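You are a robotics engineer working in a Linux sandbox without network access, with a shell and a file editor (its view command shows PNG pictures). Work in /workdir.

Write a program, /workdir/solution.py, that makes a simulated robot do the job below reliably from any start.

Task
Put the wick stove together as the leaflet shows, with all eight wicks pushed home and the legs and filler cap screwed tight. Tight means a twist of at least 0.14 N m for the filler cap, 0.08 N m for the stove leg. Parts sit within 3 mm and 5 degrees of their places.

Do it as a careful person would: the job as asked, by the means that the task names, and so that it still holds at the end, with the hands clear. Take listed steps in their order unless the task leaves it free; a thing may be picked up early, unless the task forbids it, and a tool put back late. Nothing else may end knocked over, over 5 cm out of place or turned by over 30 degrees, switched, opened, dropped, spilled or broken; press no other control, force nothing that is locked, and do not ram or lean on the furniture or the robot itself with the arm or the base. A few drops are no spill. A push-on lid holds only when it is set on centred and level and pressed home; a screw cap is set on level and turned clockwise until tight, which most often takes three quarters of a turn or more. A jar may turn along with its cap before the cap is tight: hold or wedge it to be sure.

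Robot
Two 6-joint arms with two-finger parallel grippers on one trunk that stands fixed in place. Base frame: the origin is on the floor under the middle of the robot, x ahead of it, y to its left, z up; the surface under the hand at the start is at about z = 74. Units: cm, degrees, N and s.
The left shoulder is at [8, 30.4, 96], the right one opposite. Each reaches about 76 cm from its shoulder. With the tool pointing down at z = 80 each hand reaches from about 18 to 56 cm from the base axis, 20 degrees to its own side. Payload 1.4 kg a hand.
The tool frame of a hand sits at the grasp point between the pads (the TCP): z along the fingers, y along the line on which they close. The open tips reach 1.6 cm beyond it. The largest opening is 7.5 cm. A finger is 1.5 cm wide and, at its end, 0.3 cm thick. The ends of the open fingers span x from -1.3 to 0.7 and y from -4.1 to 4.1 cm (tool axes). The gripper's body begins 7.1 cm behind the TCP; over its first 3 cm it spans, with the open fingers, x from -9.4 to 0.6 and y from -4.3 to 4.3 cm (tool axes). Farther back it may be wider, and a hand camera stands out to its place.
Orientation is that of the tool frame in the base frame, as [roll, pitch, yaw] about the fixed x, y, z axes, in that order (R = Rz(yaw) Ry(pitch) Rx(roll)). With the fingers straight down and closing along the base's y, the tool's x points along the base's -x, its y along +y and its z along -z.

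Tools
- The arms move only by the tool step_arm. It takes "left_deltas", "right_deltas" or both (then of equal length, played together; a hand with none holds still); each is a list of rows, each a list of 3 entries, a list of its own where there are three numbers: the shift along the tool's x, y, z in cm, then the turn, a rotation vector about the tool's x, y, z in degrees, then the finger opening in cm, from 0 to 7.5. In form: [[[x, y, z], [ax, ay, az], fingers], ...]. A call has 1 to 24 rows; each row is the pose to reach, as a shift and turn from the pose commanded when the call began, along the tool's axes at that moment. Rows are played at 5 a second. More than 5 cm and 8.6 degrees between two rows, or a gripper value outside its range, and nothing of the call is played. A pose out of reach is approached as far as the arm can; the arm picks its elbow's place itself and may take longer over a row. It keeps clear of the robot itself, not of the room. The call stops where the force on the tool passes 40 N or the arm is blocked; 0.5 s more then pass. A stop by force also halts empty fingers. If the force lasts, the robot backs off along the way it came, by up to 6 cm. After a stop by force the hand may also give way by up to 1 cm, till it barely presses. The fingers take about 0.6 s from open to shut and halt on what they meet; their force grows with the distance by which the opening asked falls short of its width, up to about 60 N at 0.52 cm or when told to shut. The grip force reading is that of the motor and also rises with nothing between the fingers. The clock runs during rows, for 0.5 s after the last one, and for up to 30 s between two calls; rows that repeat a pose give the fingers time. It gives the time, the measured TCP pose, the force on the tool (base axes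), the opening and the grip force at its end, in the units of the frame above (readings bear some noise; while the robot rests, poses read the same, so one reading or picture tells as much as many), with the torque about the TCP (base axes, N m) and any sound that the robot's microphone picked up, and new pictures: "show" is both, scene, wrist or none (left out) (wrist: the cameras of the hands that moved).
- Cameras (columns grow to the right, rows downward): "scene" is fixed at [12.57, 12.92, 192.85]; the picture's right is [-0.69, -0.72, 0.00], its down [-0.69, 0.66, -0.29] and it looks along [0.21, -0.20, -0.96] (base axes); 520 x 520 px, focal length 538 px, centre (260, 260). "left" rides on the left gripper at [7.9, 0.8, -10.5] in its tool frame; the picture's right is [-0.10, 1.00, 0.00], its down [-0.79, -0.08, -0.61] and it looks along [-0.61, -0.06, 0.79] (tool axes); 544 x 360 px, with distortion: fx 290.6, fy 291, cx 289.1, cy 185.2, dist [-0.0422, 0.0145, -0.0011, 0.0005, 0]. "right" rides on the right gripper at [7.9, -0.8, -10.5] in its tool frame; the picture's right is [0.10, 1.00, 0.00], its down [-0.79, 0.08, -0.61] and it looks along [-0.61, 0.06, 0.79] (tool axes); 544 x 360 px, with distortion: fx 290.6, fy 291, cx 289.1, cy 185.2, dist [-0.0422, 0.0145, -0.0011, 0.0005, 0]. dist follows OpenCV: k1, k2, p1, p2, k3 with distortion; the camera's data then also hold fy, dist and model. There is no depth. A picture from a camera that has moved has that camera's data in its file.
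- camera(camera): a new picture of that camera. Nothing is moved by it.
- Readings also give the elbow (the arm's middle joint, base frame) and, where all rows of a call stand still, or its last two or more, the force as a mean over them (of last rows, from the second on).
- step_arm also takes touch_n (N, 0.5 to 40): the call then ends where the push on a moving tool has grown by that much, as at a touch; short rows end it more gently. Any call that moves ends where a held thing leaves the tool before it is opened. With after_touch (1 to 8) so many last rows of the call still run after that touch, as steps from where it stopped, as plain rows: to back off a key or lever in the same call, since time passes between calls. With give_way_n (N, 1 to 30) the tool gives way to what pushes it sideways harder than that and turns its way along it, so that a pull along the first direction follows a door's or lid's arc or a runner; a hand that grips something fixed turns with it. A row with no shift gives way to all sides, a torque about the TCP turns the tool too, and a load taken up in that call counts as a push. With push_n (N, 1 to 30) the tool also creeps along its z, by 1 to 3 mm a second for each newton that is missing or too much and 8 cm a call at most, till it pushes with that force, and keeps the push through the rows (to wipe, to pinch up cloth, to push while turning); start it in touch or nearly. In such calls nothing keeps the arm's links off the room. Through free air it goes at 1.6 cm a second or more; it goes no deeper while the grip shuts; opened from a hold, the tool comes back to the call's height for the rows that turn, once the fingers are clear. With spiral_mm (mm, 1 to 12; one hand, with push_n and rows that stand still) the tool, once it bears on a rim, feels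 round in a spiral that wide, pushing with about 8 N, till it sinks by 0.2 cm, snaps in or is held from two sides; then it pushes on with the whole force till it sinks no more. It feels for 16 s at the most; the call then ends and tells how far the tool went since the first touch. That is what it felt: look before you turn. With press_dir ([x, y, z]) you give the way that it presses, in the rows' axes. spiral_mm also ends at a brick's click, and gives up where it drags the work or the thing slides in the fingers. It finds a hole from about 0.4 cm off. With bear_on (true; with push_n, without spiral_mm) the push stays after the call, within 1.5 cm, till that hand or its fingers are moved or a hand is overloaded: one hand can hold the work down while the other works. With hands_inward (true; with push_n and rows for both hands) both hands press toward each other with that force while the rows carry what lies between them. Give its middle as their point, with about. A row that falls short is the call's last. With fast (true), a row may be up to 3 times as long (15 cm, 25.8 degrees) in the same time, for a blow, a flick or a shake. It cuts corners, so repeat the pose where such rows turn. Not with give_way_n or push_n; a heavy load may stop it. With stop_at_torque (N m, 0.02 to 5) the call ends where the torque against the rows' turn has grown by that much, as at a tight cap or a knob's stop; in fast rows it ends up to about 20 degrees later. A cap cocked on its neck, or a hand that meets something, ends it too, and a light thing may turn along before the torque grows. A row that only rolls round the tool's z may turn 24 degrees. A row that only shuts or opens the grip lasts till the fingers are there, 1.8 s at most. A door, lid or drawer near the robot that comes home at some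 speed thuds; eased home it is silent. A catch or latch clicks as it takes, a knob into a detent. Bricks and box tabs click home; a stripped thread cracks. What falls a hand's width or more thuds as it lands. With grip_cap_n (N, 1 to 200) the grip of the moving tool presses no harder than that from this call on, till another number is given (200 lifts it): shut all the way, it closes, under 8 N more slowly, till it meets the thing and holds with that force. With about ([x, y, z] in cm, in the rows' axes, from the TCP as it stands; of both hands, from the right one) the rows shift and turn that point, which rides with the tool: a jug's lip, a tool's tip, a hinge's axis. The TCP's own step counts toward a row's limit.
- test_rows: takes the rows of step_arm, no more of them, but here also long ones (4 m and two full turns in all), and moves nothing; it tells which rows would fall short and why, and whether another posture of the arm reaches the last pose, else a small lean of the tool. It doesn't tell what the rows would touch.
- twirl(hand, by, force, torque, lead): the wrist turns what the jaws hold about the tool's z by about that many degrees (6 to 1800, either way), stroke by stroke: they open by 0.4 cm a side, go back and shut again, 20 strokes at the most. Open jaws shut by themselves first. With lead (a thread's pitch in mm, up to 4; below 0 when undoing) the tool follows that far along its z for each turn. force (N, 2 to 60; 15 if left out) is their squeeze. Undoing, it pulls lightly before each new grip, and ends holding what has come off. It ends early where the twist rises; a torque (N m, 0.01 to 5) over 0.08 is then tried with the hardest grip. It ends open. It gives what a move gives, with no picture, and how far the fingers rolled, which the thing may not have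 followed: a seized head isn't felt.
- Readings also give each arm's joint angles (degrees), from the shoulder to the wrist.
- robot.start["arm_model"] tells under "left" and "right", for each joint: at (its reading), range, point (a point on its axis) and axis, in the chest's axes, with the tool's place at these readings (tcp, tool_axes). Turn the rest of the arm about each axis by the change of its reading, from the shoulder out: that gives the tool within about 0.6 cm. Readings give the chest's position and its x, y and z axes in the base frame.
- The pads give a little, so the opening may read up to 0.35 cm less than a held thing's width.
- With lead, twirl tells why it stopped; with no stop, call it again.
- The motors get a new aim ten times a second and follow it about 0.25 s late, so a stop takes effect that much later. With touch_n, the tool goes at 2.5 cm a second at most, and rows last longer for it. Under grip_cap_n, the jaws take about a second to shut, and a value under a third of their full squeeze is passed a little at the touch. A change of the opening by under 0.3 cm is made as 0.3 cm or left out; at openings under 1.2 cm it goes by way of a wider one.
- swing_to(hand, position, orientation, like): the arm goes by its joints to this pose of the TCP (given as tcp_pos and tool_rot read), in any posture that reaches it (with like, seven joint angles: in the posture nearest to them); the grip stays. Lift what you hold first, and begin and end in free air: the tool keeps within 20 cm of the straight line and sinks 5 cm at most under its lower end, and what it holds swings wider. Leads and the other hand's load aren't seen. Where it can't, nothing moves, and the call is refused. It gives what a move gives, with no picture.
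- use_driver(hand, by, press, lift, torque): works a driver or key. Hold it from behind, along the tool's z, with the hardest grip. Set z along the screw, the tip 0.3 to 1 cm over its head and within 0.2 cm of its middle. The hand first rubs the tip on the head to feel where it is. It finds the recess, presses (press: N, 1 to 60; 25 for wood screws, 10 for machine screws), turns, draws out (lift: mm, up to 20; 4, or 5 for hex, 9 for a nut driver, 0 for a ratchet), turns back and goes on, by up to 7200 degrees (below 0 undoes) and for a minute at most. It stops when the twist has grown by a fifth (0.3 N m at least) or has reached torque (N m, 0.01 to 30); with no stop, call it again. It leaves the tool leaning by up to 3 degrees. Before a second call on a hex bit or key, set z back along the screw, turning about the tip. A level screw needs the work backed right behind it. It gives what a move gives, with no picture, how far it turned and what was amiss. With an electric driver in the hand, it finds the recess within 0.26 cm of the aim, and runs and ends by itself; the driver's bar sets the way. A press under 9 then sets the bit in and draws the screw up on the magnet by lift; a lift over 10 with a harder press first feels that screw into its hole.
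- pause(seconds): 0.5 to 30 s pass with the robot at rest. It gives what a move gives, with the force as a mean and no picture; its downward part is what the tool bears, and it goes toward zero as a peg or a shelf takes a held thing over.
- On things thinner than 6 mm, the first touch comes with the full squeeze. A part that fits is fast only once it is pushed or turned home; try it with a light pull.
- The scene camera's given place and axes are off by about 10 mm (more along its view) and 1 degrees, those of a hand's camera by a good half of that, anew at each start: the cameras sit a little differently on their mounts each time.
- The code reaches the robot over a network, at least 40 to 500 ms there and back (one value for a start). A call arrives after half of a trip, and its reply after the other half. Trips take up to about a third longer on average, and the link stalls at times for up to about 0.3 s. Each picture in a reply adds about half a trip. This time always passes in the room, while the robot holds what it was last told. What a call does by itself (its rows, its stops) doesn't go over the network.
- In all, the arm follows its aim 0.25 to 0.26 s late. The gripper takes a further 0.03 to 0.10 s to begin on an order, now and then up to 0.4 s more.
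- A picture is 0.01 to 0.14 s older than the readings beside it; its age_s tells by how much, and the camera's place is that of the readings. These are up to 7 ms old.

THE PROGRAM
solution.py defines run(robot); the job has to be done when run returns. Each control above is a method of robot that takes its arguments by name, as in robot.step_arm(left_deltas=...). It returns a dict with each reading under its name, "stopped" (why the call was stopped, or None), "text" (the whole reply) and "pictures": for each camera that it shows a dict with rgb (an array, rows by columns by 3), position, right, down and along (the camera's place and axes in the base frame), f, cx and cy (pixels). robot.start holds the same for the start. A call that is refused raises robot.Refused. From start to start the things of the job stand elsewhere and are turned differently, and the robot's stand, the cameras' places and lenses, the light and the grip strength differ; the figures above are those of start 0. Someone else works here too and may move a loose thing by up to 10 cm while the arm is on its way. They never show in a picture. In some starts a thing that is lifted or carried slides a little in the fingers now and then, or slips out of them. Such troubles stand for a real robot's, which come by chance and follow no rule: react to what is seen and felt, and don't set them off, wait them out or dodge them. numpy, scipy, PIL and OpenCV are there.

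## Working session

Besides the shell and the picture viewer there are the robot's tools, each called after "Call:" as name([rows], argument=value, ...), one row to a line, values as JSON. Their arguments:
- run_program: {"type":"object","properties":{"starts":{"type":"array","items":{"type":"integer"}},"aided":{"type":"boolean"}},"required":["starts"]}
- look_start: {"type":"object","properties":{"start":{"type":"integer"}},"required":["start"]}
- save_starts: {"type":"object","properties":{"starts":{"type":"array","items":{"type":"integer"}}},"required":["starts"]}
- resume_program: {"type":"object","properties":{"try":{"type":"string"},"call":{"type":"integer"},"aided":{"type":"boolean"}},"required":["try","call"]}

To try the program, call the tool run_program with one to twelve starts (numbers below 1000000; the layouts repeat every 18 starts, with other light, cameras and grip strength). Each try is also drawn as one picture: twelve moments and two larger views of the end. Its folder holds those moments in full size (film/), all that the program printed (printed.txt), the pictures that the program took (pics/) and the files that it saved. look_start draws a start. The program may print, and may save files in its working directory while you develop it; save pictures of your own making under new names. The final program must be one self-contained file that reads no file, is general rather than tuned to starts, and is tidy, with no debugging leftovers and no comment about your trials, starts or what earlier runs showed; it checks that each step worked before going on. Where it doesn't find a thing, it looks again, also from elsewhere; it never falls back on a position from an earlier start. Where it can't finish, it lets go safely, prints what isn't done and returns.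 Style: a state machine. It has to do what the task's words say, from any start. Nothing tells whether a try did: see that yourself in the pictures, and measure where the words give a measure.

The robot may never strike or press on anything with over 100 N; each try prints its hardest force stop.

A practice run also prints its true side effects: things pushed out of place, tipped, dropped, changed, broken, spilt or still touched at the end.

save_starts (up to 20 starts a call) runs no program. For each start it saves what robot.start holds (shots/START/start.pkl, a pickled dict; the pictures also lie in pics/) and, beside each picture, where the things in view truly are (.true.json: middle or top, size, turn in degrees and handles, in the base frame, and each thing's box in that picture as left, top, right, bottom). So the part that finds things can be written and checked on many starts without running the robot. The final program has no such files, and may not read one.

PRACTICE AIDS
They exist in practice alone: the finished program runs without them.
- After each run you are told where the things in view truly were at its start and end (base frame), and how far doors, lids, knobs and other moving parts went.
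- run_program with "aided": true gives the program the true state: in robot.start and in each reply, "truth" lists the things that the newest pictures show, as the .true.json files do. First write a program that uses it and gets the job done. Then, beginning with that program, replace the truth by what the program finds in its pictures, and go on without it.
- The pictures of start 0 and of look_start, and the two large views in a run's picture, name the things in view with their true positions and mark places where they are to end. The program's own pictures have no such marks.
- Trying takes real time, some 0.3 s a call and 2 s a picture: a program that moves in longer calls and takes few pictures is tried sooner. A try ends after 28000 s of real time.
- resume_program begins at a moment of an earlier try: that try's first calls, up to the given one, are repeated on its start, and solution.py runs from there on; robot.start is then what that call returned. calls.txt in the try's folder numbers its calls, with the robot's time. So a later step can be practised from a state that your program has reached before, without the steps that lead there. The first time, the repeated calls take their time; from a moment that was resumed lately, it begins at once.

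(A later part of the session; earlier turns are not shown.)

```bash
cd /workdir && cat src/30_hands.py src/35_room.py
```

```text
# ---------------------------------------------------------------------------------------------
# The hands
# ---------------------------------------------------------------------------------------------


class Trouble(Exception):
    """A step did not work out."""


class Link:
    """The robot, and the newest of its readings."""

    def __init__(self, robot):
        self.robot, self.state = robot, dict(robot.start)

    def call(self, control, **arguments):
        try:
            reply = getattr(self.robot, control)(**arguments)
        except self.robot.Refused as refusal:
            raise Trouble(f"{control} was refused: {refusal}") from refusal
        self.state.update(reply)
        return reply

    def picture(self, camera):
        return self.call("camera", camera=camera)["pictures"][camera]


STIFFNESS = 22.0  # N for each cm by which the aim lies beyond what the tool touches

# An arm's errors: six joint offsets, the sag of three joints, and the tool's shift and turn.
USUAL_ERRORS = np.array([0, 0, 0, 0, 0, 0, 0.3, 0.15, 0.35, 0.1, 0, -0.2, 0, 0, 0], float)
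ERROR_SPREAD = np.array([1, 1.2, 0.9, 2, 1.6, 1.6, 0.7, 0.25, 0.25, 0.15, 0.12, 0.15, 0.3, 0.3, 0.3])


def true_pose(side, read, errors):
    """Where the tool is when it reads as given."""
    q = backward(side, read)[0]
    out = norm((np.vstack([arm_points(side, q), read[:3, 3]]) - arm_root(side))[:, :2])
    hand = 0.6 * out[3] + 0.4 * out[4]
    levers = np.array([(out[1] + out[2] + 2 * hand) / 100 - 1,
                       (0.3 * out[2] + 0.7 * hand - out[1]) / 25 - 1, (hand - out[2]) / 10])
    bent = q + errors[:6] + np.r_[0, errors[6:9] * levers, 0, 0]
    return forward(side, bent) @ inverse(forward(side, q)) @ read @ pose(errors[9:12], from_rotvec(errors[12:]))


TRUNK = Solid([(6, y, 0, 7.2, 80, 99.6) for y in (-30, 30)], [((-15, -43.8, 81.8), (17.2, 43.8, 85.7))])
HAND_CORNERS = np.array([(6.9, 0, -11.8, 2.3), (-4.4, 0, -16.6, 3.6), (0, 0, 0, 3.2)]
                        + [(x, y, -5.7, 1.7) for x in (-1.0, -7.7) for y in (-4.2, 4.2)])


def trunk_gap(T):
    """How far a hand at this pose is from where the robot guards its own trunk."""
    if T[0, 3] > 40:
        return 9.0
    return (TRUNK.distance(apply(T, HAND_CORNERS[:, :3])) - HAND_CORNERS[:, 3]).min()


def line(A, B, step=1.0, turn=4.0):
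    """Poses along the straight way from A to B, without A."""
    distance, angle = gap(A, B)
    count = int(max(1, np.ceil(distance / step), np.ceil(angle / turn)))
    return [between(A, B, k / count) for k in range(1, count + 1)]


class Hand:
    """One arm with its gripper and camera. It is steered by true poses, not by readings."""

    def __init__(self, link, side):
        self.link, self.side = link, side
        self.errors = USUAL_ERRORS.copy()
        self.mount = inverse(self.read) @ stated_camera(link.state["pictures"][side])
        self.aim, self.asked = self.read, WIDEST
        self.load, self.hold, self.held_width = None, None, 0.0

    @property
    def read(self):
        turn = Rotation.from_euler("xyz", self.link.state[self.side + "_tool_rot"], degrees=True)
        return pose(self.link.state[self.side + "_tcp_pos"], turn.as_matrix())

    @property
    def tool(self):
        return true_pose(self.side, self.read, self.errors)

    @property
    def opening(self):
        return self.link.state[self.side + "_opening"]

    @property
    def force(self):
        return np.array(self.link.state[self.side + "_force"])

    def reading_for(self, T):
        read = T
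        for _ in range(2):
            read = T @ inverse(true_pose(self.side, read, self.errors)) @ read
        return read

    def joints_for(self, T):
        read = self.reading_for(T)
        q, leeway = backward(self.side, read)
        return q, min(leeway, 4 * trunk_gap(read))

    def pose_for(self, q):
        return true_pose(self.side, forward(self.side, q), self.errors)

    def shot(self):
        picture, tool = self.link.picture(self.side), self.tool
        shot = Shot(picture, tool @ self.mount, gripper_bodies(tool, self.opening))
        shot.taken = self, self.read, self.opening
        return shot

    def send(self, aims, **options):
        rows = []
        for aim in aims:
            delta = inverse(self.aim) @ aim
            rows.append([delta[:3, 3].tolist(), to_rotvec(delta).tolist(), float(self.asked)])
        if "push_n" in options:
            options["press_dir"] = (-self.aim[2, :3]).tolist()
        reply = self.link.call("step_arm", **{self.side + "_deltas": rows}, **options)
        self.aim = self.read if reply["stopped"] or "spiral_mm" in options or "give_way_n" in options else aims[-1]
        if "push_n" in options and not reply["stopped"]:
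            self.aim = raised(self.aim, self.read[2, 3] - self.aim[2, 3] - options["push_n"] / STIFFNESS)
        if self.load:
            self.load.T = self.tool @ self.hold
        return reply["stopped"]

    def follow(self, path, step=4.0, turn=8.0, rest=0, **options):
        """Runs through the poses, at most a step and a turn in a row. Tells why it stopped."""
        fine = [self.aim]
        for T in path:
            fine += line(fine[-1], self.reading_for(T), step / 4, turn / 4)
        aims = [self.aim]
        for here, ahead in zip(fine[1:], fine[2:]):
            distance, angle = gap(aims[-1], ahead)
            if distance > step or angle > turn:
                aims.append(here)
        aims = aims[1:] + [fine[-1]] * (1 + rest)
        for first in range(0, len(aims), 24):
            stopped = self.send(aims[first:first + 24], **options)
            if stopped:
                return stopped
        return None

    def settle(self, T, size=0.25):
        """Shakes the joints' friction off with a level wiggle that dies away on the pose."""
        aim, way = self.reading_for(T), polar(size, bearing(self.side, T[:3, 3]) + 40)
        approach = line(self.aim, aim, 2.0)[:-1]
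        return self.send(approach + [shifted(aim, share * way) for share in (1, -0.8, 0.55, -0.3, 0.1, 0)])

    def glide(self, path, step=4.0, within=0.3):
        """Runs through free air and comes to rest on the last pose."""
        stopped = self.follow(path, step, rest=1)
        for attempt in range(3):
            self.check_load()
            distance, angle = gap(self.tool, path[-1])
            if not stopped and distance < within and angle < 6 * within:
                return
            if attempt or distance > 1:
                self.aim = self.read
            if stopped or distance > 3 or angle > 8:
                raise Trouble(f"the {self.side} arm was held up")
            stopped = self.settle(path[-1])

    def grip(self, opening, **options):
        self.asked = float(np.clip(opening, 0, WIDEST))
        self.send([self.aim], **options)
        return self.opening

    def check_load(self):
        if self.load and self.opening < 0.5 * self.held_width:
            thing, self.load = self.load, None
            thing.lost = True
            raise Trouble(f"the {thing.kind.name} slipped out of the fingers")

    def find_mount(self, shots):
        """Finds how the camera sits on the gripper, from the open fingers in its pictures."""
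        views = [shot.from_pose(self.mount, ()) for shot in shots]
        *fingers, palm = gripper_bodies(np.eye(4), WIDEST)
        outcome = match(views, fingers, [0.45, 0.45, 0.45, 0.4, 0.4, 0.4], 0.8, 8, pose(self.mount[:3, 3]),
                        others=[palm], jump=24, reaches=(10, 6, 4, 3, 2, 2))
        if outcome.good(0.6):
            self.mount = inverse(outcome.motion) @ self.mount
        return outcome.good(0.6)


def reposed(shot):
    """A shot, with its camera placed by what is now known of the arm."""
    hand, read, opening = shot.taken
    tool = true_pose(hand.side, read, hand.errors)
    return shot.from_pose(tool @ hand.mount, gripper_bodies(tool, opening))


def calibrate(hands, sightings, tank):
    """Finds the arms' errors and the tank's pose from (hand, reading, tank in its camera)."""
    def unpack(x):
        errors = dict(zip(hands, USUAL_ERRORS + x[3:].reshape(2, -1) * ERROR_SPREAD))
        return tank @ pose((x[0], x[1], 0), rot_z(x[2])), errors

    def misfit(x):
        T, errors = unpack(x)
        parts = [x[:3] / (3, 3, 6), x[3:]]
        for hand, read, seen in sightings:
            off = inverse(raised(T, 8)) @ true_pose(hand.side, read, errors[hand]) @ hand.mount @ seen
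            parts += [apply(off, 8 * UP) / 0.15, to_rotvec(off) / 0.3]
        return np.concatenate(parts)

    start = np.zeros(3 + 2 * len(USUAL_ERRORS))
    T, errors = unpack(least_squares(misfit, start, loss="soft_l1", f_scale=2, max_nfev=12, ftol=1e-3).x)
    for hand in hands:
        hand.errors = errors[hand]
    return T
# ---------------------------------------------------------------------------------------------
# Keeping clear of things
# ---------------------------------------------------------------------------------------------


def beads(a, b, radius, count, last_radius=None):
    """A row of balls (x, y, z, radius)."""
    return np.linspace([*a, radius], [*b, radius if last_radius is None else last_radius], count)


def finger_balls():
    """Balls that fill the finger on the side of +y, with its pad at y = 0."""
    balls = []
    for z, back, thick in [(1.45, -0.75, 0.3), (1.0, -1.2, 0.38), (0.4, -1.75, 0.5), (-0.3, -2.35, 0.62),
                           (-1.1, -3.1, 0.75), (-2.1, -4.0, 1.15), (-3.3, -5.1, 1.65), (-4.9, -7.6, 2.3)]:
        r = thick / 2
        balls.append(beads((0.55 - r, r, z), (back + r, r, z), r, int(min(5, (0.55 - back) / thick))))
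    return np.vstack(balls)


FINGER_BALLS = finger_balls()
PALM_BALLS = np.vstack(
    [beads((x, -3.8, -7.6), (x, 3.8, -7.6), 1.7, 5) for x in (-0.6, -3.1, -5.6, -8.0)]
    + [beads((-4.4, 0, -10), (-4.4, 0, -16.6), 3.5, 4, 4.0), beads((0, 0, -12), (7, 0, -11.6), 1.0, 5),
       beads((8.5, -0.7, -11.3), (8.5, 0.7, -11.3), 2.0, 2)])


def arm_balls(side, tool, opening):
    """Balls that fill the fingers, the hand and the forearm, in that order."""
    finger = FINGER_BALLS + (0, opening / 2, 0, 0)
    balls = np.vstack([finger, finger * (1, -1, 1, 1), PALM_BALLS])
    balls[:, :3] = apply(tool, balls[:, :3])
    q = backward(side, tool)[0]
    _, elbow, knuckle, wrist = arm_points(side, q)
    motor = wrist + 6.5 * rot_z(MIRROR[side] * q[0]) @ rot_y(q[1] + q[2] + q[3] - 180)[:, 0]
    return np.vstack([balls, beads(wrist, motor, 4.0, 3), beads(knuckle, elbow, 4.8, 7)])


class Room:
    """All that stands on the table, as far as it is known, and the two hands."""

    def __init__(self, hands):
        self.hands, self.things = hands, []

    def other(self, hand):
        return next(h for h in self.hands if h is not hand)

    def standing(self, without=()):
        held = [h.load for h in self.hands]
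        return [t for t in self.things if t not in held and t not in without]

    def distance(self, points, things, limit=5.0):
        """From each of the points to the nearest of the things or the table, up to a limit."""
        least = np.minimum(points[:, 2] - TABLE, limit)
        for thing in things:
            near = np.flatnonzero(norm(points - thing.place) < thing.kind.solid.extent + limit)
            if len(near):
                distances = thing.kind.solid.distance(apply(inverse(thing.T), points[near]))
                least[near] = np.minimum(least[near], distances)
        return least

    def clearance(self, hand, tools, opening, without=(), load=None, other_arm=True):
        """The least gap round an arm at the tool poses; load holds points carried by the tool.

        The hand and forearm need a wider berth than the fingers, so their gaps count for less.
        """
        balls = np.stack([arm_balls(hand.side, T, opening) for T in tools])
        balls[:, 2 * len(FINGER_BALLS):, 3] += 0.6
        if load is not None:
            carried = np.stack([np.c_[apply(T, load), np.zeros(len(load))] for T in tools])
            balls = np.concatenate([carried, balls], 1)
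        points, radii = balls[..., :3].reshape(-1, 3), balls[..., 3].ravel()
        least = (self.distance(points, self.standing(without), 9.0) - radii).min()
        least = min(least, *(trunk_gap(T) for T in tools))
        if other_arm:
            other = self.other(hand)
            least = min(least, arms_apart(balls, arm_balls(other.side, other.tool, other.opening)) - 2.0)
        return least

    def route(self, hand, goal, berth=1.5):
        """Tool poses that lead through free air to the goal, or None."""
        load = None if hand.load is None else apply(hand.hold, hand.load.kind.hull)
        opening = max(hand.opening, hand.asked)
        ends = [hand.tool, goal]
        tight = [self.clearance(hand, [T], opening, load=load) for T in ends]

        def free(path):
            for T in path[::2]:
                need = min([berth] + [c - 0.15 + 0.2 * gap(T, E)[0] for c, E in zip(tight, ends)])
                if self.clearance(hand, [T], opening, load=load) < need:
                    return False
            return True

        for vias in self.detours(hand, *ends):
            stops = [hand.joints_for(T) for T in [ends[0], *vias, goal]]
            if all(leeway > 1 for _, leeway in stops[1:-1]):
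                path = [hand.pose_for(q) for (a, _), (b, _) in zip(stops, stops[1:])
                        for q in np.linspace(a, b, 2 + int(np.abs((b - a) * (1, 1, 1, 0.6, 0.4, 0.3)).max()))]
                if free(path):
                    return path[:-1] + [goal]
        return None

    @staticmethod
    def detours(hand, start, goal):
        """Ways round, from the plainest on: each a list of poses to pass through."""
        def lifted(T, height, inward):
            for extra in range(0, 20, 3):
                back = polar(-inward - extra, bearing(hand.side, T[:3, 3]), max(0, height - T[2, 3]))
                if backward(hand.side, shifted(T, back))[1] > 6:
                    break
            return shifted(T, back)

        yield []
        lowest, highest = sorted([start[2, 3], goal[2, 3]])
        for inward in (0, 8):
            for height in np.arange(lowest + 3, max(highest, 108) + 4, 4):
                yield [lifted(start, height, inward), lifted(goal, height, inward)]
        chance = np.random.default_rng(0)
        for _ in range(40):
            yield [shifted(T, chance.uniform((-12, -12, 0), (6, 12, 18))) for T in (start, goal)]

    def travel(self, hand, goal, within=0.3):
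        path = self.route(hand, goal)
        if path is None:
            raise Trouble(f"the {hand.side} hand has no free way")
        hand.glide(path, 3.0 if hand.load else 4.0, within)


def arms_apart(A, B):
    A, B = A.reshape(-1, 4), B.reshape(-1, 4)
    A, B = A[A[:, 3] > 0.3], B[B[:, 3] > 0.3]
    return (cdist(A[:, :3], B[:, :3]) - A[:, 3:] - B[:, 3]).min()
```

```bash
cd /workdir && cat src/50_handling.py src/60_assembly.py
```

```text
# ---------------------------------------------------------------------------------------------
# Picking up, steering and screwing
# ---------------------------------------------------------------------------------------------


STOPOVER = 12.0  # the price of putting a thing down to grip it anew
HANDY_TANK = 47.0  # how far ahead the tank may stand for all its seats to be in easy reach


class Plan:
    """Which hand takes a thing how, and the thing's poses (of all that are alike) at both ends."""

    def __init__(self, thing, starts, goals):
        """The cheapest of the ways to hold the thing that both ends have in common."""
        self.thing, self.price, self.direct = thing, np.inf, True
        for hand, grip in filter(goals.get, starts):
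            (first, start), (last, goal) = starts[hand, grip], goals[hand, grip]
            if first + last + grip.cost < self.price:
                self.hand, self.grip, self.start, self.goal = hand, grip, start, goal
                self.price = first + last + grip.cost


def offset(kind, T, goal):
    """How far a part is from a goal: sideways, upwards, and in degrees."""
    off = inverse(goal) @ T
    angle = tilt(off) if kind.round else min(gap(off, turn)[1] for turn in kind.turns)
    return norm(off[:2, 3]), off[2, 3], angle


class Worker(Looker):
    """The room, with the skills that all steps share."""

    # Planning

    def plan(self, things, goal, drop, sweep):
        """The first move on the cheapest way to bring one of the things to the goal.

        The thing comes down on the goal from a height of drop, and there swings round by sweep.
        """
        kind = things[0].kind
        holds = list(itertools.product(self.hands, kind.grips))
        goals = self.ways(things[0], goal, holds, drop, sweep)
        starts = {thing: self.ways(thing, thing.T, holds, self.lift_for(thing)) for thing in things}
        if not any(starts.values()):
            rough = self.ways(things[0], things[0].T, itertools.product(self.hands, kind.rough_grips), 3.0)
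            handiest = sorted(rough, key=lambda hold: rough[hold][0] + hold[1].cost)[:8]
            starts[things[0]], holds = rough, holds + handiest
        plans = [Plan(thing, starts[thing], goals) for thing in things]
        if min(plan.price for plan in plans) > STOPOVER + 5:
            stops = [self.ways(things[0], T, holds, 3.0) for T in self.stopovers(kind)]
            last = [Plan(None, stop, goals).price for stop in stops]
            onward = [min([price] + [Plan(None, stop, b).price + STOPOVER + end for b, end in zip(stops, last)])
                      for stop, price in zip(stops, last)]
            for thing, (stop, price) in itertools.product(things, zip(stops, onward)):
                plans.append(Plan(thing, starts[thing], stop))
                plans[-1].price, plans[-1].direct = plans[-1].price + STOPOVER + price, False
        best = min(plans, key=lambda plan: plan.price)
        if best.price == np.inf:
            raise Trouble(f"no hand can bring the {kind.name} to its place")
        return best

    def ways(self, thing, T, holds, rise, sweep=0.0):
        """For each hand and grip that can hold the thing at a pose: a price, and the best of all poses alike."""
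        ways, poses = {}, [T @ turn for turn in thing.kind.turns]
        for hand, grip in holds:
            best = np.inf
            for bound, k in sorted((strain(hand, P @ grip.T), k) for k, P in enumerate(poses)):
                price = self.price(hand, thing, grip, poses[k], rise, sweep) if bound < best else np.inf
                if price < best:
                    best, ways[hand, grip] = price, (price, poses[k])
        return ways

    def price(self, hand, thing, grip, T, rise, sweep):
        """How awkward and cramped it is to hold the thing so, and to raise and swing it."""
        tools = [raised(T @ grip.T, height) for height in (0, rise / 2, rise)]
        price = max(strain(hand, tool) for tool in tools)
        if price < np.inf:
            room = self.clearance(hand, tools, grip.opening, [thing], other_arm=False)
            price += 4 * max(0, 1.0 - room) if room > 0.1 else np.inf
        if price < np.inf and sweep:
            low, high = self.swing(hand, thing, tools[0], T[:3, 3], grip.opening, sweep / 2, 15)
            price += 3 * (sweep / (high - low) - 1) if high - low >= 30 else np.inf
        return price

    def free_spots(self, radius, count):
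        """Level places on and between the boards with nothing near them, handy for both arms first."""
        front = max(board.place[0] for board in self.boards) - 15 + radius
        places = self.ground(self.tank.place, self.tank.place[0] - front, 8, 32)[::5, ::5].reshape(-1, 3)
        rings = [polar(r, a, 0.7) for r in np.arange(0, radius + 3.1, 1.0) for a in range(0, 360, 20)]
        probes = places[:, None] + rings
        free = self.distance(probes.reshape(-1, 3), self.standing()).reshape(len(places), -1).min(1) > 0.6
        places = places[free & (np.ptp(self.level(probes), axis=1) == 0)]
        reach = np.max([np.abs(norm((places - arm_root(hand.side))[:, :2]) - 40) for hand in self.hands], 0)
        spots = []
        for place in places[np.argsort(reach)]:
            if len(spots) < count and all(norm(place - spot) > 8 for spot in spots):
                spots.append(place)
        return spots

    def stopovers(self, kind):
        """Poses in which a part may be put down for a new grip."""
        spots = self.free_spots(kind.radius, 5) if kind is not WICK else []
        if kind is not REST:
            return [pose(spot) for spot in spots]
        poses = [pose(spot, rot_z(a)) @ lying(0.43, 1.7) for spot in spots[:2] for a in range(0, 360, 45)]
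        spots += [apply(self.tank.T, polar(8.7, a + b, RING_FOOT + 0.33)) for a in (0, 120, 240) for b in (-28, 28)]
        return poses + [pose(spot, rot_z(a)) for spot in spots for a in range(0, 180, 30)]

    def swing(self, hand, thing, tool, axis, opening, most, step):
        """The angles between which the tool can swing round an upright axis."""
        def free(angle):
            T = about(axis, rot_z(angle)) @ tool
            return (strain(hand, T) < np.inf
                    and self.clearance(hand, [T], opening, [thing], other_arm=False) > 0.15)

        angles = np.arange(step, most + 1, step)
        return [way * step * len(list(itertools.takewhile(free, way * angles))) for way in (-1, 1)]

    def lift_for(self, thing):
        """How far a thing must come up to be free of what it stands in."""
        if norm((thing.place - self.tank.place)[:2]) < 10:
            return max(3.0, TABLE + 11.5 - thing.place[2])
        return 4.5 if thing.kind in (WICK, LEG) else 3.0

    # Picking up and letting go

    def make_way(self, hand, tools):
        """Parks the other hand unless it is well clear of this one at the tool poses."""
        other = self.other(hand)
        balls = np.stack([arm_balls(hand.side, T, WIDEST) for T in tools])
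        if arms_apart(balls, arm_balls(other.side, other.tool, other.opening)) < 4:
            self.park(other)

    def move(self, hand, goal, within=0.3):
        """Travels to the goal, and has the other hand make way if need be."""
        self.make_way(hand, [goal])
        if self.route(hand, goal) is None:
            self.park(self.other(hand))
        self.travel(hand, goal, within)

    def take(self, plan):
        """Looks at the thing from just above till its pose is sure, grips it and lifts it."""
        thing, hand, grip = plan.thing, plan.hand, plan.grip
        thing.T, hand.asked = plan.start, grip.opening
        upright = tilt(thing.T) < 45
        standoff = thing.kind.height - grip.T[2, 3] + 2.9 if upright else 3.0
        self.make_way(hand, [thing.T @ grip.T])
        for _ in range(3):
            self.move(hand, shifted(thing.T @ grip.T, standoff * (thing.T[:3, 2] if upright else UP)))
            before = thing.T
            if not match([hand.shot()], [thing], self.freedom(thing, 0.6, 0.15, 4), 0.7, 4, pose(thing.middle),
                         others=self.scenery(hand, [thing]), jump=20).good(0.4):
                thing.T, thing.lost = before, True
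                raise Trouble(f"the {thing.kind.name} is not where it was")
            if np.dot(gap(before @ grip.T, thing.T @ grip.T), (1, 0.15)) < 0.7:
                break
        tool = thing.T @ grip.T
        hand.glide([shifted(tool, (standoff - 0.5) * (thing.T[:3, 2] if upright else UP)), tool], 1.0, 0.15)
        width = hand.grip(0)
        if not max(0.05, grip.width - 0.45) < width < grip.width + 0.45:
            thing.lost = True
            raise Trouble(f"the fingers missed the {thing.kind.name}")
        lift = self.lift_for(thing)
        if grip.width < 3:
            thing.T = about(tool[:3, 3], from_rotvec(grip.skew * thing.T[:3, 2])) @ thing.T
        hand.load, hand.hold, hand.held_width = thing, inverse(hand.tool) @ thing.T, width
        hand.hold[1, 3] = (inverse(tool) @ thing.T)[1, 3]
        hand.glide([raised(hand.tool, lift)], 1.5, 1.0)

    def let_go(self, hand, opening, rise):
        here, hand.load = hand.tool, None
        hand.follow([here])
        hand.grip(opening)
        if gap(hand.aim, hand.read)[0] > 0.5:
            hand.aim = hand.read
        hand.follow([raised(here, rise)], 1.5)

    def put_down(self, plan):
        """Sets the held thing down on a level surface."""
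        hand, thing, tool = plan.hand, plan.thing, plan.goal @ plan.grip.T
        self.move(hand, raised(tool, 2.5))
        match([hand.shot()], [thing], [0.3, 0.05, 0.3, 1, 4, 4], 0.7, 3, hand.tool, others=self.scenery(hand, [thing]),
              jump=8)
        hand.hold = inverse(hand.tool) @ thing.T
        down = (tool @ hand.hold)[:3, :3] @ plan.goal[2, :3]
        goal = pose(plan.goal[:3, 3], turn_onto(unit(down), UP) @ (tool @ hand.hold)[:3, :3])
        hand.glide([raised(goal @ inverse(hand.hold), 0.8)], 1.0, 0.2)
        hand.follow([raised(goal @ inverse(hand.hold), -0.35)], step=0.4, rest=1)
        self.let_go(hand, plan.grip.opening, 3.5)
        thing.T = goal

    def draw_tank_near(self):
        """Pulls a far tank in by its neck, as far as the way is free."""
        tank, rim = self.tank, np.array([polar(10, a, 0.8) for a in range(90, 271, 10)])

        def run(angle):
            steps = np.arange(0.0, tank.place[0] - HANDY_TANK, 0.5)
            gaps = [self.distance(tank.place + rim + polar(d, angle), self.standing([tank])).min() for d in steps]
            return 0.5 * len(list(itertools.takewhile(lambda room: room > min(0.7, gaps[0] - 0.1), gaps)))

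        angle = max((180, 172, 188, 164, 196), key=run)
        if run(angle) < 3:
            return
        neck, way = Thing(TANK_NECK, tank.T @ pose(NECK - UP)), polar(run(angle), angle)
        holds = list(itertools.product(self.hands, TANK_NECK.grips))
        self.things.remove(tank)
        plan = Plan(neck, *(self.ways(neck, T, holds, 3.0) for T in (neck.T, shifted(neck.T, way))))
        self.things.append(tank)
        if plan.price < np.inf:
            hand, tool = plan.hand, plan.start @ plan.grip.T
            hand.asked = plan.grip.opening
            self.move(hand, raised(tool, 3.0))
            self.follow_stove(hand)
            tool = shifted(tool, apply(tank.T, NECK - UP) - neck.place)
            hand.glide([raised(tool, 2.0), tool], 1.0, 0.15)
            hand.grip(0)
            before = hand.tool
            hand.follow([shifted(tool, way)], 0.8, rest=2)
            tank.T = shifted(tank.T, (hand.tool - before)[:3, 3] * (1, 1, 0))
            self.let_go(hand, plan.grip.opening, 5.0)
            self.find_stove(hand)

    # Steering by eye

    def watch(self, hand, points, tools, anew=False):
        """Sets the other hand to see the points from the side while this one works at the tool poses."""
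        watcher, middle = self.other(hand), points.mean(0)
        balls = np.stack([arm_balls(hand.side, T, hand.opening + 2) for T in tools])
        eye, distance = apply(tools[0], hand.mount[:3, 3]), 20 + 0.7 * np.ptp(points, axis=0).max()

        def cost(T):
            room = arms_apart(balls, arm_balls(watcher.side, T, WIDEST))
            crossing = abs(sind(heading(middle - apply(T, watcher.mount[:3, 3])) - heading(middle - eye)))
            stale = 3.0 * (anew and gap(T, watcher.tool)[0] < 8)
            return 6 * (1 - crossing) + max(0, 7 - room) + stale if room > 4 else np.inf

        watcher.asked = WIDEST
        views = self.viewpoints(watcher, points, [hand.load], distance, 50, cost)
        best = list(itertools.islice(views, 1))
        if anew or not best or np.dot(gap(best[0], watcher.tool), (1, 0.15)) > 9 or cost(watcher.tool) > cost(best[0]) + 1:
            self.go_to_any(watcher, itertools.chain(best, views))

    def sight(self, thing, hand, loose=1.0):
        """Where both cameras see a thing in or by a hand, in relation to the stove; None if they do not."""
        views = [self.anchored(h) for h in (hand, self.other(hand))]
        shots = [shot for shot, anchored in views if anchored]
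        if not shots:
            raise Trouble("the stove is not where it was")
        tool = views[0][0].T @ inverse(hand.mount)
        others = [t for t in self.things if t.shape and t is not thing] + gripper_bodies(tool, hand.opening)
        spread = np.array([0.25, 0.25, 0.25, 1.5, 1.5, FLAT if thing.kind.round else 1.5])
        for scale in (loose, 3.5 * loose):
            body = Body(thing.shape, tool @ hand.hold if hand.load else thing.T)
            pivot = pose(tool[:3, 3] if hand.load else thing.middle)
            if match(shots, [body], scale * spread, 0.7, 3, pivot, others=others, jump=int(8 * scale)).good(0.45):
                if hand.load:
                    hand.hold = inverse(tool) @ body.T
                    thing.T = hand.tool @ hand.hold
                return body.T
        return None

    def pose_to_bring(self, hand, goal):
        """Looks at the held thing. Gives the tool pose that brings it to the goal, and the way left."""
        thing = hand.load
        seen = self.sight(thing, hand)
        hand.check_load()
        if seen is None:
            raise Trouble(f"the {thing.kind.name} is not seen in the fingers")
        if thing.kind.round:
            goal = pose(goal[:3, 3], turn_onto(seen[:3, 2], goal[:3, 2]) @ seen[:3, :3])
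        return goal @ inverse(seen) @ hand.tool, offset(thing.kind, seen, goal)

    def steer(self, hand, goal, within):
        """Brings the held thing to the goal by eye. Gives the tool's pose for that."""
        for _ in range(4):
            tool, (aside, height, angle) = self.pose_to_bring(hand, goal)
            if aside < within and abs(height) < 0.6 and angle < 1.5:
                break
            hand.glide([raised(tool, max(0, min(height, 0.8))), tool], 1.0, 0.15)
        hand.settle(tool, 0.15)
        return tool

    def lower(self, hand, end, force):
        """Lets the held thing down to the tool pose, feeling round if it catches. Tells what is left."""
        hand.follow([raised(end, -0.3)], step=0.5, touch_n=force)
        if hand.tool[2, 3] > end[2, 3] + 0.4:
            hand.send([hand.aim] * 2, push_n=10, spiral_mm=4)
        hand.check_load()
        return hand.tool[2, 3] - end[2, 3]

    # Screwing

    def screw(self, hand, grip, torque):
        """Turns the held thing clockwise, stroke by stroke, till a fresh grip turns it no further."""
        thing, start, axis = hand.load, hand.tool, hand.load.place.copy()
        low, high = self.swing(hand, thing, start, axis, grip.opening, 65, 5)
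        hand.load, angle, total, stops = None, 0.0, 0.0, 0

        def arc(a, b, depth=0.0):
            return [raised(about(axis, rot_z(x)) @ start, -depth) for x in np.linspace(a, b, 16)[1:]]

        hand.follow(arc(0, low, 0.3))
        angle, total = low, -low
        while total < 2200:
            hand.grip(grip.opening)
            back = high if not stops else min(high, max(angle, low + 40))
            hand.follow(arc(angle, back), turn=24, fast=True)
            if abs(hand.grip(0) - grip.width) > 0.45:
                raise Trouble(f"the fingers lost the {thing.kind.name}")
            pace = dict(fast=True, turn=18) if total + back - low < 900 and not stops else dict(turn=4 if stops else 8)
            stopped = hand.follow(arc(back, low), stop_at_torque=torque * (2 if stops else 1), **pace)
            angle = heading((hand.tool @ inverse(start))[:3, 0])
            total += back - angle
            if stopped and stops and back - angle < 12:
                return total
            stops = bool(stopped)
        raise Trouble(f"the {thing.kind.name} does not come tight")
# ---------------------------------------------------------------------------------------------
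# The assembly, as a state machine
# ---------------------------------------------------------------------------------------------


class Seat:
    """A part's place on the tank, and the way into it as heights above that place.

    entry: clear of the stove. hover: just above the first tight spot. thread: set on, not yet screwed.
    """

    def __init__(self, kind, T, hover, entry=None, thread=0.0, torque=0.0, push=0.0):
        self.kind, self.T, self.hover, self.entry = kind, T, hover, entry or hover + 1.5
        self.thread, self.torque, self.push = thread, torque, push
        self.thing, self.attempts = None, 0


def leaflet_seats():
    """All seats, in the order of the leaflet."""
    def at(point, z):
        return pose((point[0], point[1], z))

    return ([Seat(CAP, at(NECK, TANK_TOP), 1.6, thread=0.48, torque=0.25)]
            + [Seat(WICK, at(tube, WICK_FOOT), 10.5 - WICK_FOOT, push=28) for tube in TUBES]
            + [Seat(NARROW, pose(7.4 * UP), WICK_FOOT + 3.5), Seat(SPREADER, pose(13.7 * UP), 1.2),
               Seat(WIDE, pose(6.4 * UP), WICK_FOOT + 4.5, 11.5), Seat(CASING, pose(5.55 * UP), 1.3, 12.3)]
            + [Seat(LEG, at(stud, TANK_TOP), 1.7, thread=0.33, torque=0.15) for stud in STUDS]
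            + [Seat(RING, pose(RING_FOOT * UP), 1.4)]
            + [Seat(REST, raised(slot, RING_FOOT + 0.33), 1.4) for slot in SLOTS])


class Assembly(Worker):
    """Each state is a method that returns the next state, or raises Trouble."""

    def __init__(self, link):
        super().__init__(link)
        self.seats, self.seat, self.job = leaflet_seats(), None, None

    def open_seats(self):
        return [seat for seat in self.seats if seat.thing is None]

    def goal(self, height=0.0):
        """The pose of the part in hand, a height above its seat."""
        return raised(self.tank.T @ self.job.in_tank, height)

    def start(self):
        self.survey()
        return self.arrange

    def arrange(self):
        self.draw_tank_near()
        return self.choose

    def choose(self):
        """Takes the next seat of the leaflet; of several alike, the farthest."""
        if not self.open_seats():
            return self.finish
        alike = [seat for seat in self.open_seats() if seat.kind is self.open_seats()[0].kind]
        source = np.mean([t.place for t in self.loose(alike[0].kind)] or [self.tank.place], 0)
        shoulder = arm_root(self.nearest_hand(source).side)
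        self.seat = max(alike, key=lambda seat: norm(apply(self.tank.T, seat.T[:3, 3]) - shoulder))
        return self.fetch

    def fetch(self):
        seat = self.seat
        if not self.loose(seat.kind):
            self.search(seat.kind, self.tank.place)
        things = sorted(self.loose(seat.kind), key=lambda thing: norm(thing.place - self.tank.place))[:3]
        self.job = self.plan(things, self.tank.T @ seat.T, seat.entry, 120 * bool(seat.torque))
        self.job.in_tank = inverse(self.tank.T) @ self.job.goal
        self.take(self.job)
        return self.carry if self.job.direct else self.stop_over

    def stop_over(self):
        self.put_down(self.job)
        return self.fetch

    def carry(self):
        seat, hand = self.seat, self.job.hand
        tools = [self.goal(height) @ inverse(hand.hold) for height in (seat.hover, seat.entry + 2, 0)]
        if seat.torque:
            tools += [about(self.goal()[:3, 3], rot_z(a)) @ tools[-1] for a in (-65, -30, 30, 65)]
        hull = apply(self.goal(seat.hover), seat.kind.hull)
        self.move(hand, self.goal(seat.entry) @ inverse(hand.hold))
        self.watch(hand, np.vstack([hull[::1 + len(hull) // 12], apply(self.tank.T, TUBES)]), tools, seat.attempts > 0)
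        return self.insert

    def insert(self):
        seat, hand = self.seat, self.job.hand
        if seat.entry > seat.hover + 3:
            tool = self.steer(hand, self.goal(seat.entry), 0.6)
            hand.glide([raised(tool, seat.hover - seat.entry)], 1.0)
        tool = raised(self.steer(hand, self.goal(seat.hover), 0.2), seat.thread - seat.hover)
        if seat.push:
            left = self.lower(hand, raised(tool, seat.hover - 2.0), 16)
            if left < 0.4:
                for d in (3, 5, 7, 8, 8.6, 9.2, 9.8, 10.4, 11, 11.6):
                    if hand.follow([raised(tool, seat.hover - d)], step=0.5, touch_n=32):
                        break
                hand.send([hand.aim] * 6, push_n=seat.push)
        else:
            left = self.lower(hand, tool, 16)
        if left > 0.4:
            raise Trouble(f"the {seat.kind.name} does not go in")
        return self.fasten if seat.torque else self.release

    def fasten(self):
        self.screw(self.job.hand, self.job.grip, self.seat.torque)
        return self.release

    def release(self):
        job = self.job
        self.let_go(job.hand, job.grip.opening, job.thing.kind.height - job.grip.T[2, 3] + 3.2)
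        job.thing.T = self.goal()
        return self.inspect

    def inspect(self):
        seat, thing, hand = self.seat, self.job.thing, self.job.hand
        self.follow_stove(self.other(hand))
        thing.T = self.goal()
        seen = self.sight(thing, hand)
        note('INSPECT', seat.kind.name, None if seen is None else np.array(offset(seat.kind, seen, self.goal())))
        thing.fitted, seat.thing = True, thing
        return self.choose

    def recover(self):
        seat = self.seat
        seat.attempts += 1
        if seat.attempts > 3:
            return None
        for hand in self.hands:
            if hand.load:
                hand.follow([raised(hand.tool, max(0, self.goal(seat.entry)[2, 3] - hand.load.place[2]))], 1.0)
                return self.carry
        hand = self.job.hand
        self.let_go(hand, self.job.grip.opening, 4.0)
        for thing in [t for t in self.things if t.lost]:
            self.things.remove(thing)
            self.search(thing.kind, thing.place)
        return self.fetch

    def finish(self):
        for hand in self.hands:
            self.park(hand)

    def work(self, state):
        while state:
            try:
                state = state()
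            except Trouble as trouble:
                print(trouble)
                state = self.recover if self.seat and state != self.recover else None


def run(robot):
    assembly = Assembly(Link(robot))
    assembly.work(assembly.start)
```

```bash
cd /workdir && cat src/40_looking.py
```

```text
# ---------------------------------------------------------------------------------------------
# Finding and measuring things
# ---------------------------------------------------------------------------------------------

NEARLY_SHUT = 1.3
FLAT = 0.01  # the spread of what a level surface settles


def strain(hand, T):
    """How awkward a tool pose is for an arm; infinite where it is out of reach."""
    q, leeway = hand.joints_for(T)
    if leeway < 3:
        return np.inf
    return max(0, 15 - leeway) / 4 + max(0, q[0] - 50) / 5 + (q[5] / 60) ** 2 + ((q[4] - 90) / 35) ** 2


def view_pose(hand, point, distance, yaw, pitch, aside=24.0):
    """The tool pose from which the camera sees the point in front of the fingertips."""
    R = tool_rotation(yaw, pitch)
    return pose(point - R @ (hand.mount[:3, 3] + distance * np.array([-sind(aside), 0, cosd(aside)])), R)


def facing(T):
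    """The direction, in plan, in which a tool looks."""
    return heading(T[:3, 2] - T[:3, 0])


def levelled(T):
    return pose((T[0, 3], T[1, 3], TABLE), rot_z(heading(T[:3, 0])))


class Looker(Room):
    """The room, with the means to find out what is in it."""

    def __init__(self, link):
        super().__init__([Hand(link, "left"), Hand(link, "right")])
        self.tank, self.boards, self.blanks = None, [], []
        self.chance = np.random.default_rng(0)

    def loose(self, kind):
        return [t for t in self.things if t.kind is kind and not t.fitted]

    def missing(self, kind):
        return COUNTS[kind] - sum(t.kind is kind for t in self.things)

    def nearest_hand(self, point):
        return min(self.hands, key=lambda hand: norm(arm_root(hand.side) - point))

    def level(self, points):
        """The height of the table or the board under each of the points."""
        inside = np.reshape(points, (-1, 3)) * (1, 1, 0) + (0, 0, TABLE + 0.5)
        on_board = np.zeros(len(inside), bool)
        for board in self.boards:
            on_board |= board.kind.solid.distance(apply(inverse(board.T), inside)) < 0
        return np.where(on_board, BOARD, TABLE).reshape(np.shape(points)[:-1])

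    def ground(self, middle, before, behind, aside):
        """A grid of places on the table and the boards."""
        front = min([board.place[0] - 20.5 for board in self.boards], default=0)
        places = grid((max(front, middle[0] - before), middle[1] - aside), (middle[0] + behind, middle[1] + aside))
        places[..., 2] = self.level(places)
        return places

    def hulls(self):
        return [apply(t.T, t.kind.hull) for t in self.things if t.shape and t.kind not in (RACK, WICK_BOARD, RING_BOARD)]

    def scenery(self, hand, without=()):
        """What may hide something from a hand's camera."""
        other = self.other(hand)
        things = [t for t in self.things if t.shape and t not in without]
        return things + gripper_bodies(other.tool, other.opening)

    # Where to look from

    def park(self, hand):
        side = -MIRROR[hand.side]
        goal = pose((22, side * 52, 103), tool_rotation(side * 45, 10))
        if gap(hand.tool, goal)[0] > 3:
            self.travel(hand, goal, 1.0)

    def hidden(self, hand, T, points, without=()):
        """The share of the points that a hand's camera would not see from the tool pose."""
        eye = apply(T, hand.mount[:3, 3])
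        bodies = self.scenery(hand, without) + gripper_bodies(T, WIDEST)
        return np.mean(cast_all(bodies, eye, unit(points - eye))[0] < norm(points - eye) - 0.8)

    def viewpoints(self, hand, points, without, distance, slant, cost):
        """Free tool poses from which the points are in sight, best first."""
        middle, options = points.mean(0), []
        for far, yaw, pitch in itertools.product((0, 4, 9, 15), range(-90, 91, 18), range(0, 61, 10)):
            T = view_pose(hand, middle, distance + far, bearing(hand.side, middle) + yaw, pitch)
            price = strain(hand, T) + far / 4 + ((pitch + 24 - slant) / 15) ** 2
            if price < np.inf:
                options.append((price + cost(T), len(options), T, False))
        heapq.heapify(options)
        while options and options[0][0] < np.inf:
            price, index, T, checked = heapq.heappop(options)
            if checked:
                yield T
            elif self.clearance(hand, [T], WIDEST) > 2.0:
                heapq.heappush(options, (price + 15 * self.hidden(hand, T, points, without), index, T, True))

    def go_to_any(self, hand, poses, tries=6):
        for T in itertools.islice(poses, tries):
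            path = self.route(hand, T)
            if path is not None:
                return hand.glide(path, within=0.8)
        raise Trouble(f"the {hand.side} hand finds no place to look from")

    def sweep(self, hand, places, count):
        """Takes pictures, each from where most is in sight of the places seen least so far."""
        self.park(self.other(hand))
        hand.grip(NEARLY_SHUT)
        stride = max(1, min(places.shape[:2]) // 14)
        points = np.vstack([places[::stride, ::stride] + z * UP for z in (1, 9)])
        model, hulls, views = hand.shot(), self.hulls(), []
        model.beside_fingers()
        for target in self.chance.choice(points.reshape(-1, 3), 900):
            distance, turn, pitch = self.chance.uniform((24, -100, -15), (50, 100, 35))
            T = view_pose(hand, target, distance, bearing(hand.side, target) + turn, pitch)
            if len(views) < 200 and strain(hand, T) < 4 and self.clearance(hand, [T], NEARLY_SHUT) > 2.5:
                view = model.from_pose(T @ hand.mount)
                views.append((T, view.sight(points, view.uncovered(hulls))))
        chosen, seen, shots = [], 0.0, []
        while views and len(chosen) < count:
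            T, sight = max(views, key=lambda view: (view[1] * np.exp(-1.2 * seen)).sum())
            views = [view for view in views if gap(view[0] @ hand.mount, T @ hand.mount)[0] > 8]
            chosen.append(T)
            seen = seen + sight
        while chosen:
            T = chosen.pop(int(np.argmin([np.dot(gap(hand.tool, T), (1, 0.4)) for T in chosen])))
            path = self.route(hand, T)
            if path is not None:
                hand.glide(path, within=0.8)
                shots.append(hand.shot())
        return shots

    # What the pictures show

    def spot(self, kind, shots, places, count=1):
        """Adds up to so many things of a kind that the shots show at the places."""
        sketches = [(sketch, T) for sketch in SKETCHES[kind] for T in sketch.postures]
        scores = np.vstack([s.evidence(shots, places, self.hulls()) - s.least for s in SKETCHES[kind]])
        best, found = scores.max(0), []
        for other, place in self.blanks:
            best[(norm(places - place) < 2) & (other is kind)] -= 0.1
        while len(found) < count and best.max() > 0:
            index = np.unravel_index(best.argmax(), best.shape)
            sketch, posture = sketches[scores[:, index[0], index[1]].argmax()]
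            thing = Thing(kind, shifted(posture, places[index]))
            best[norm((places - places[index])[..., :2]) < 2.4] = 0
            rivals = [t for t in self.things if t.kind in COUNTS or t is self.tank]
            if kind not in COUNTS or self.distance(thing.middle[None] + UP, rivals)[0] > 0.3:
                self.measure(thing, sketch, shots)
                self.things.append(thing)
                found.append(thing)
        return found

    def freedom(self, thing, shift, rise, turn):
        """How far a thing may be from its believed pose, by the way in which it rests."""
        foot = apply(thing.T, thing.kind.hull)
        foot = foot[foot[:, 2] < foot[:, 2].min() + 0.7]
        rim = thing.middle + (foot - thing.middle) * (1 + 0.5 / thing.kind.radius)
        leaning = thing.kind in COUNTS and thing.kind is not RING and np.ptp(self.level(rim)) > 0
        rise, lean = (0.5, turn) if leaning or 3 < tilt(thing.T) < 80 else (rise, 0.3)
        return np.array([shift, shift, rise, lean, lean, FLAT if thing.kind.round and tilt(thing.T) < 45 else turn])

    def measure(self, thing, sketch, shots):
        """Fits a thing that was just spotted to the shots that show it best."""
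        marks, hulls = apply(thing.T, thing.kind.hull)[None], self.hulls()
        shots = sorted(shots, key=lambda shot: -shot.sight(marks, shot.uncovered(hulls)).mean())
        shots = shots[:3 if thing.kind in COUNTS else 6]
        others = [t for t in self.things if t.shape]
        if thing.kind in (TANK, RING):
            body = Body(sketch.shape, thing.T)
            match(shots, [body], [0.7, 0.7, 0.5, 2, 2, FLAT], others=others, jump=8)
            trials = [Body(thing.shape, body.T @ pose(R=rot_z(a))) for a in range(0, 360 // len(thing.kind.turns), 10)]
            marks = [fit(shots[:1], [trial], [0.3, 0.3, 0.3, 1, 1, 6], others, reaches=(6, 4, 2)) for trial in trials]
            thing.T = trials[int(np.argmax([mark.agreement for mark in marks]))].T
        return match(shots, [thing], self.freedom(thing, 0.6, 0.02, 8), 0.7, 3, pose(thing.middle), others=others, jump=6)

    def search(self, kind, middle):
        """Looks for a missing thing: round the middle, then all over the table."""
        hand = self.nearest_hand(middle)
        wide = self.ground(self.tank.place, 30, 28, 62)
        halves = {h: np.array_split(wide, 2, 1)[h.side == "left"] for h in self.hands}
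        for hand, places, views in ((hand, self.ground(middle, 13, 13, 13), 3), (hand, halves[hand], 6),
                                    (self.other(hand), halves[self.other(hand)], 6)):
            if self.spot(kind, self.sweep(hand, places, views), places, self.missing(kind)):
                return
        raise Trouble(f"no {kind.name} is to be found")

    # The first survey

    def find_tank(self):
        middle = np.array([46.0, 8.0, TABLE])
        self.things = [Thing(UNSEEN, pose(middle - (7, 0, 0)))]
        for hand, aside in itertools.product(self.hands, (20, 35)):
            for shot in self.sweep(hand, self.ground(middle, 14, 16, aside), 2):
                for tank in self.spot(TANK, [shot], self.ground(middle, 22, 24, aside + 10)):
                    if match([shot], [tank], [1, 1, 1, 3, 3, 3], frame=pose(tank.middle), jump=10).good(0.65, 100):
                        tank.T, tank.fitted = levelled(about(shot.eye, turn_onto(tank.T[:3, 2], UP)) @ tank.T), True
                        self.tank, self.things = tank, [tank, Thing(UNSEEN, pose(tank.place))]
                        return
                    self.things.remove(tank)
        raise Trouble("no tank is to be found")

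    def circle_tank(self, hand):
        """Pictures of the tank from several sides."""
        self.park(self.other(hand))
        hand.asked, points, shots = WIDEST, apply(self.tank.T, TUBES + STUDS), []
        for turn, slant, distance in ((-45, 35, 24), (-30, 60, 24), (0, 35, 28), (30, 60, 24), (45, 35, 24)):
            yaw = bearing(hand.side, self.tank.place) - MIRROR[hand.side] * turn
            self.go_to_any(hand, self.viewpoints(hand, points, [self.tank], distance, slant,
                                                 lambda T: (wrap(facing(T) - yaw) / 15) ** 2))
            shots.append(hand.shot())
        return shots

    def measure_arms(self, shots):
        """Calibrates both arms on the shots that show the tank."""
        sightings = []
        for shot in map(reposed, shots):
            body = Body(TANK.shape, self.tank.T)
            if shot.shows(shot.project(self.tank.middle), 20) and match(
                    [shot], [body], [1, 1, 1, 3, 3, 3], 0.75, 6, raised(body.T, 8), jump=60,
                    reaches=(8, 5, 3.5, 2.5, 2, 2)).good(0.68, 150):
                sightings.append((*shot.taken[:2], inverse(shot.T) @ body.T))
        if any(sum(hand is seer for seer, _, _ in sightings) < 3 for hand in self.hands):
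            raise Trouble("the tank is not seen well enough to calibrate the arms")
        self.tank.T = calibrate(self.hands, sightings, self.tank.T)

    def survey(self):
        """Finds the tank, calibrates the arms, and finds all that stands on the table."""
        self.boards, shots = [], []
        self.find_tank()
        for hand in self.hands:
            shots += self.circle_tank(hand)
            if not hand.find_mount(shots[-5:]):
                raise Trouble(f"the {hand.side} camera does not show its fingers")
            shots += self.sweep(hand, self.ground(self.tank.place - (0, 24 * MIRROR[hand.side], 0), 22, 20, 28), 6)
        self.measure_arms(shots)
        self.take_stock([reposed(shot) for shot in shots])

    def take_stock(self, shots):
        centre, unseen = self.tank.place, self.things.pop()
        for kind, x, y in ((RING_BOARD, 0, 27), (WICK_BOARD, 0, -29), (LEAFLET, 21, 0)):
            found = self.spot(kind, shots, grid(centre + (x - 12, y - 12, 0), centre + (x + 12, y + 12, 0)))
            if not found:
                self.things.append(unseen)
                raise Trouble(f"the {kind.name} is not to be found")
            found[0].T = levelled(found[0].T)
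            self.boards += found * (kind is not LEAFLET)
        rack = Thing(RACK, self.boards[1].T @ RACK_ON_BOARD)
        self.things += [rack] + [Thing(WICK, rack.T @ hole) for hole in RACK_HOLES]
        self.things += [Thing(LEG, self.boards[0].T @ stand) for stand in LEG_STANDS]
        places = self.ground(centre, 30, 26, 56)
        for attempt in range(3):
            for kind in filter(self.missing, COUNTS):
                self.spot(kind, shots, places, self.missing(kind))
            if attempt == 2 or not any(self.missing(kind) for kind in COUNTS if kind is not REST):
                return
            self.things.append(unseen)
            for hand, half in zip(self.hands, np.array_split(places, 2, 1)[::-1]):
                shots += self.sweep(hand, half, 3)
            self.things.remove(unseen)

    # The stove as a landmark

    def anchored(self, hand, loose=1.0):
        """A picture whose camera pose is set right by the stove, and whether enough of that showed."""
        shot = hand.shot()
        stove = [t for t in self.things if t.fitted]
        bodies = [Body(t.shape, t.T) for t in stove]
        spread = loose * np.array([0.4, 0.4, 0.4, 0.6, 0.6, 0.8])
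        outcome = match([shot], bodies, spread, 0.66, 3, raised(self.tank.T, 9), others=self.scenery(hand, stove),
                        jump=int(10 * loose))
        if outcome.good(0.5, 40):
            shot.T = inverse(outcome.motion) @ shot.T
        return shot, outcome.good(0.5, 40)

    def move_stove(self, T):
        motion = levelled(T) @ inverse(self.tank.T)
        for thing in self.things:
            if thing.fitted:
                thing.T = motion @ thing.T

    def follow_stove(self, hand):
        """Notes how far the stove has been pushed about, as a hand's camera sees it."""
        shot, anchored = self.anchored(hand, 2.0)
        if not anchored:
            return self.find_stove(hand)
        self.move_stove(hand.tool @ hand.mount @ inverse(shot.T) @ self.tank.T)

    def find_stove(self, hand):
        """Looks for the stove when it may have been moved or turned far."""
        stove = [t for t in self.things if t.fitted]
        hand.asked, points = WIDEST, apply(self.tank.T, TUBES + STUDS)
        for distance, slant in ((30, 45), (40, 35)):
            self.go_to_any(hand, self.viewpoints(hand, points, stove, distance, slant, lambda T: 0.0))
            shot, bodies = hand.shot(), [Body(t.shape, t.T) for t in stove]
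            for spread in ([2, 2, 0.2, 0.3, 0.3, 10], [8, 8, 0.2, 0.3, 0.3, 30]):
                outcome = match([shot], bodies, spread, 0.66, 25, pose(self.tank.middle),
                                others=self.scenery(hand, stove), jump=40, reaches=(8, 5, 3.5, 2.5, 2, 2))
                if outcome.good(0.62, 100):
                    return self.move_stove(outcome.motion @ self.tank.T)
                bodies = [Body(t.shape, t.T) for t in stove]
        raise Trouble("the stove is not where it was")
```

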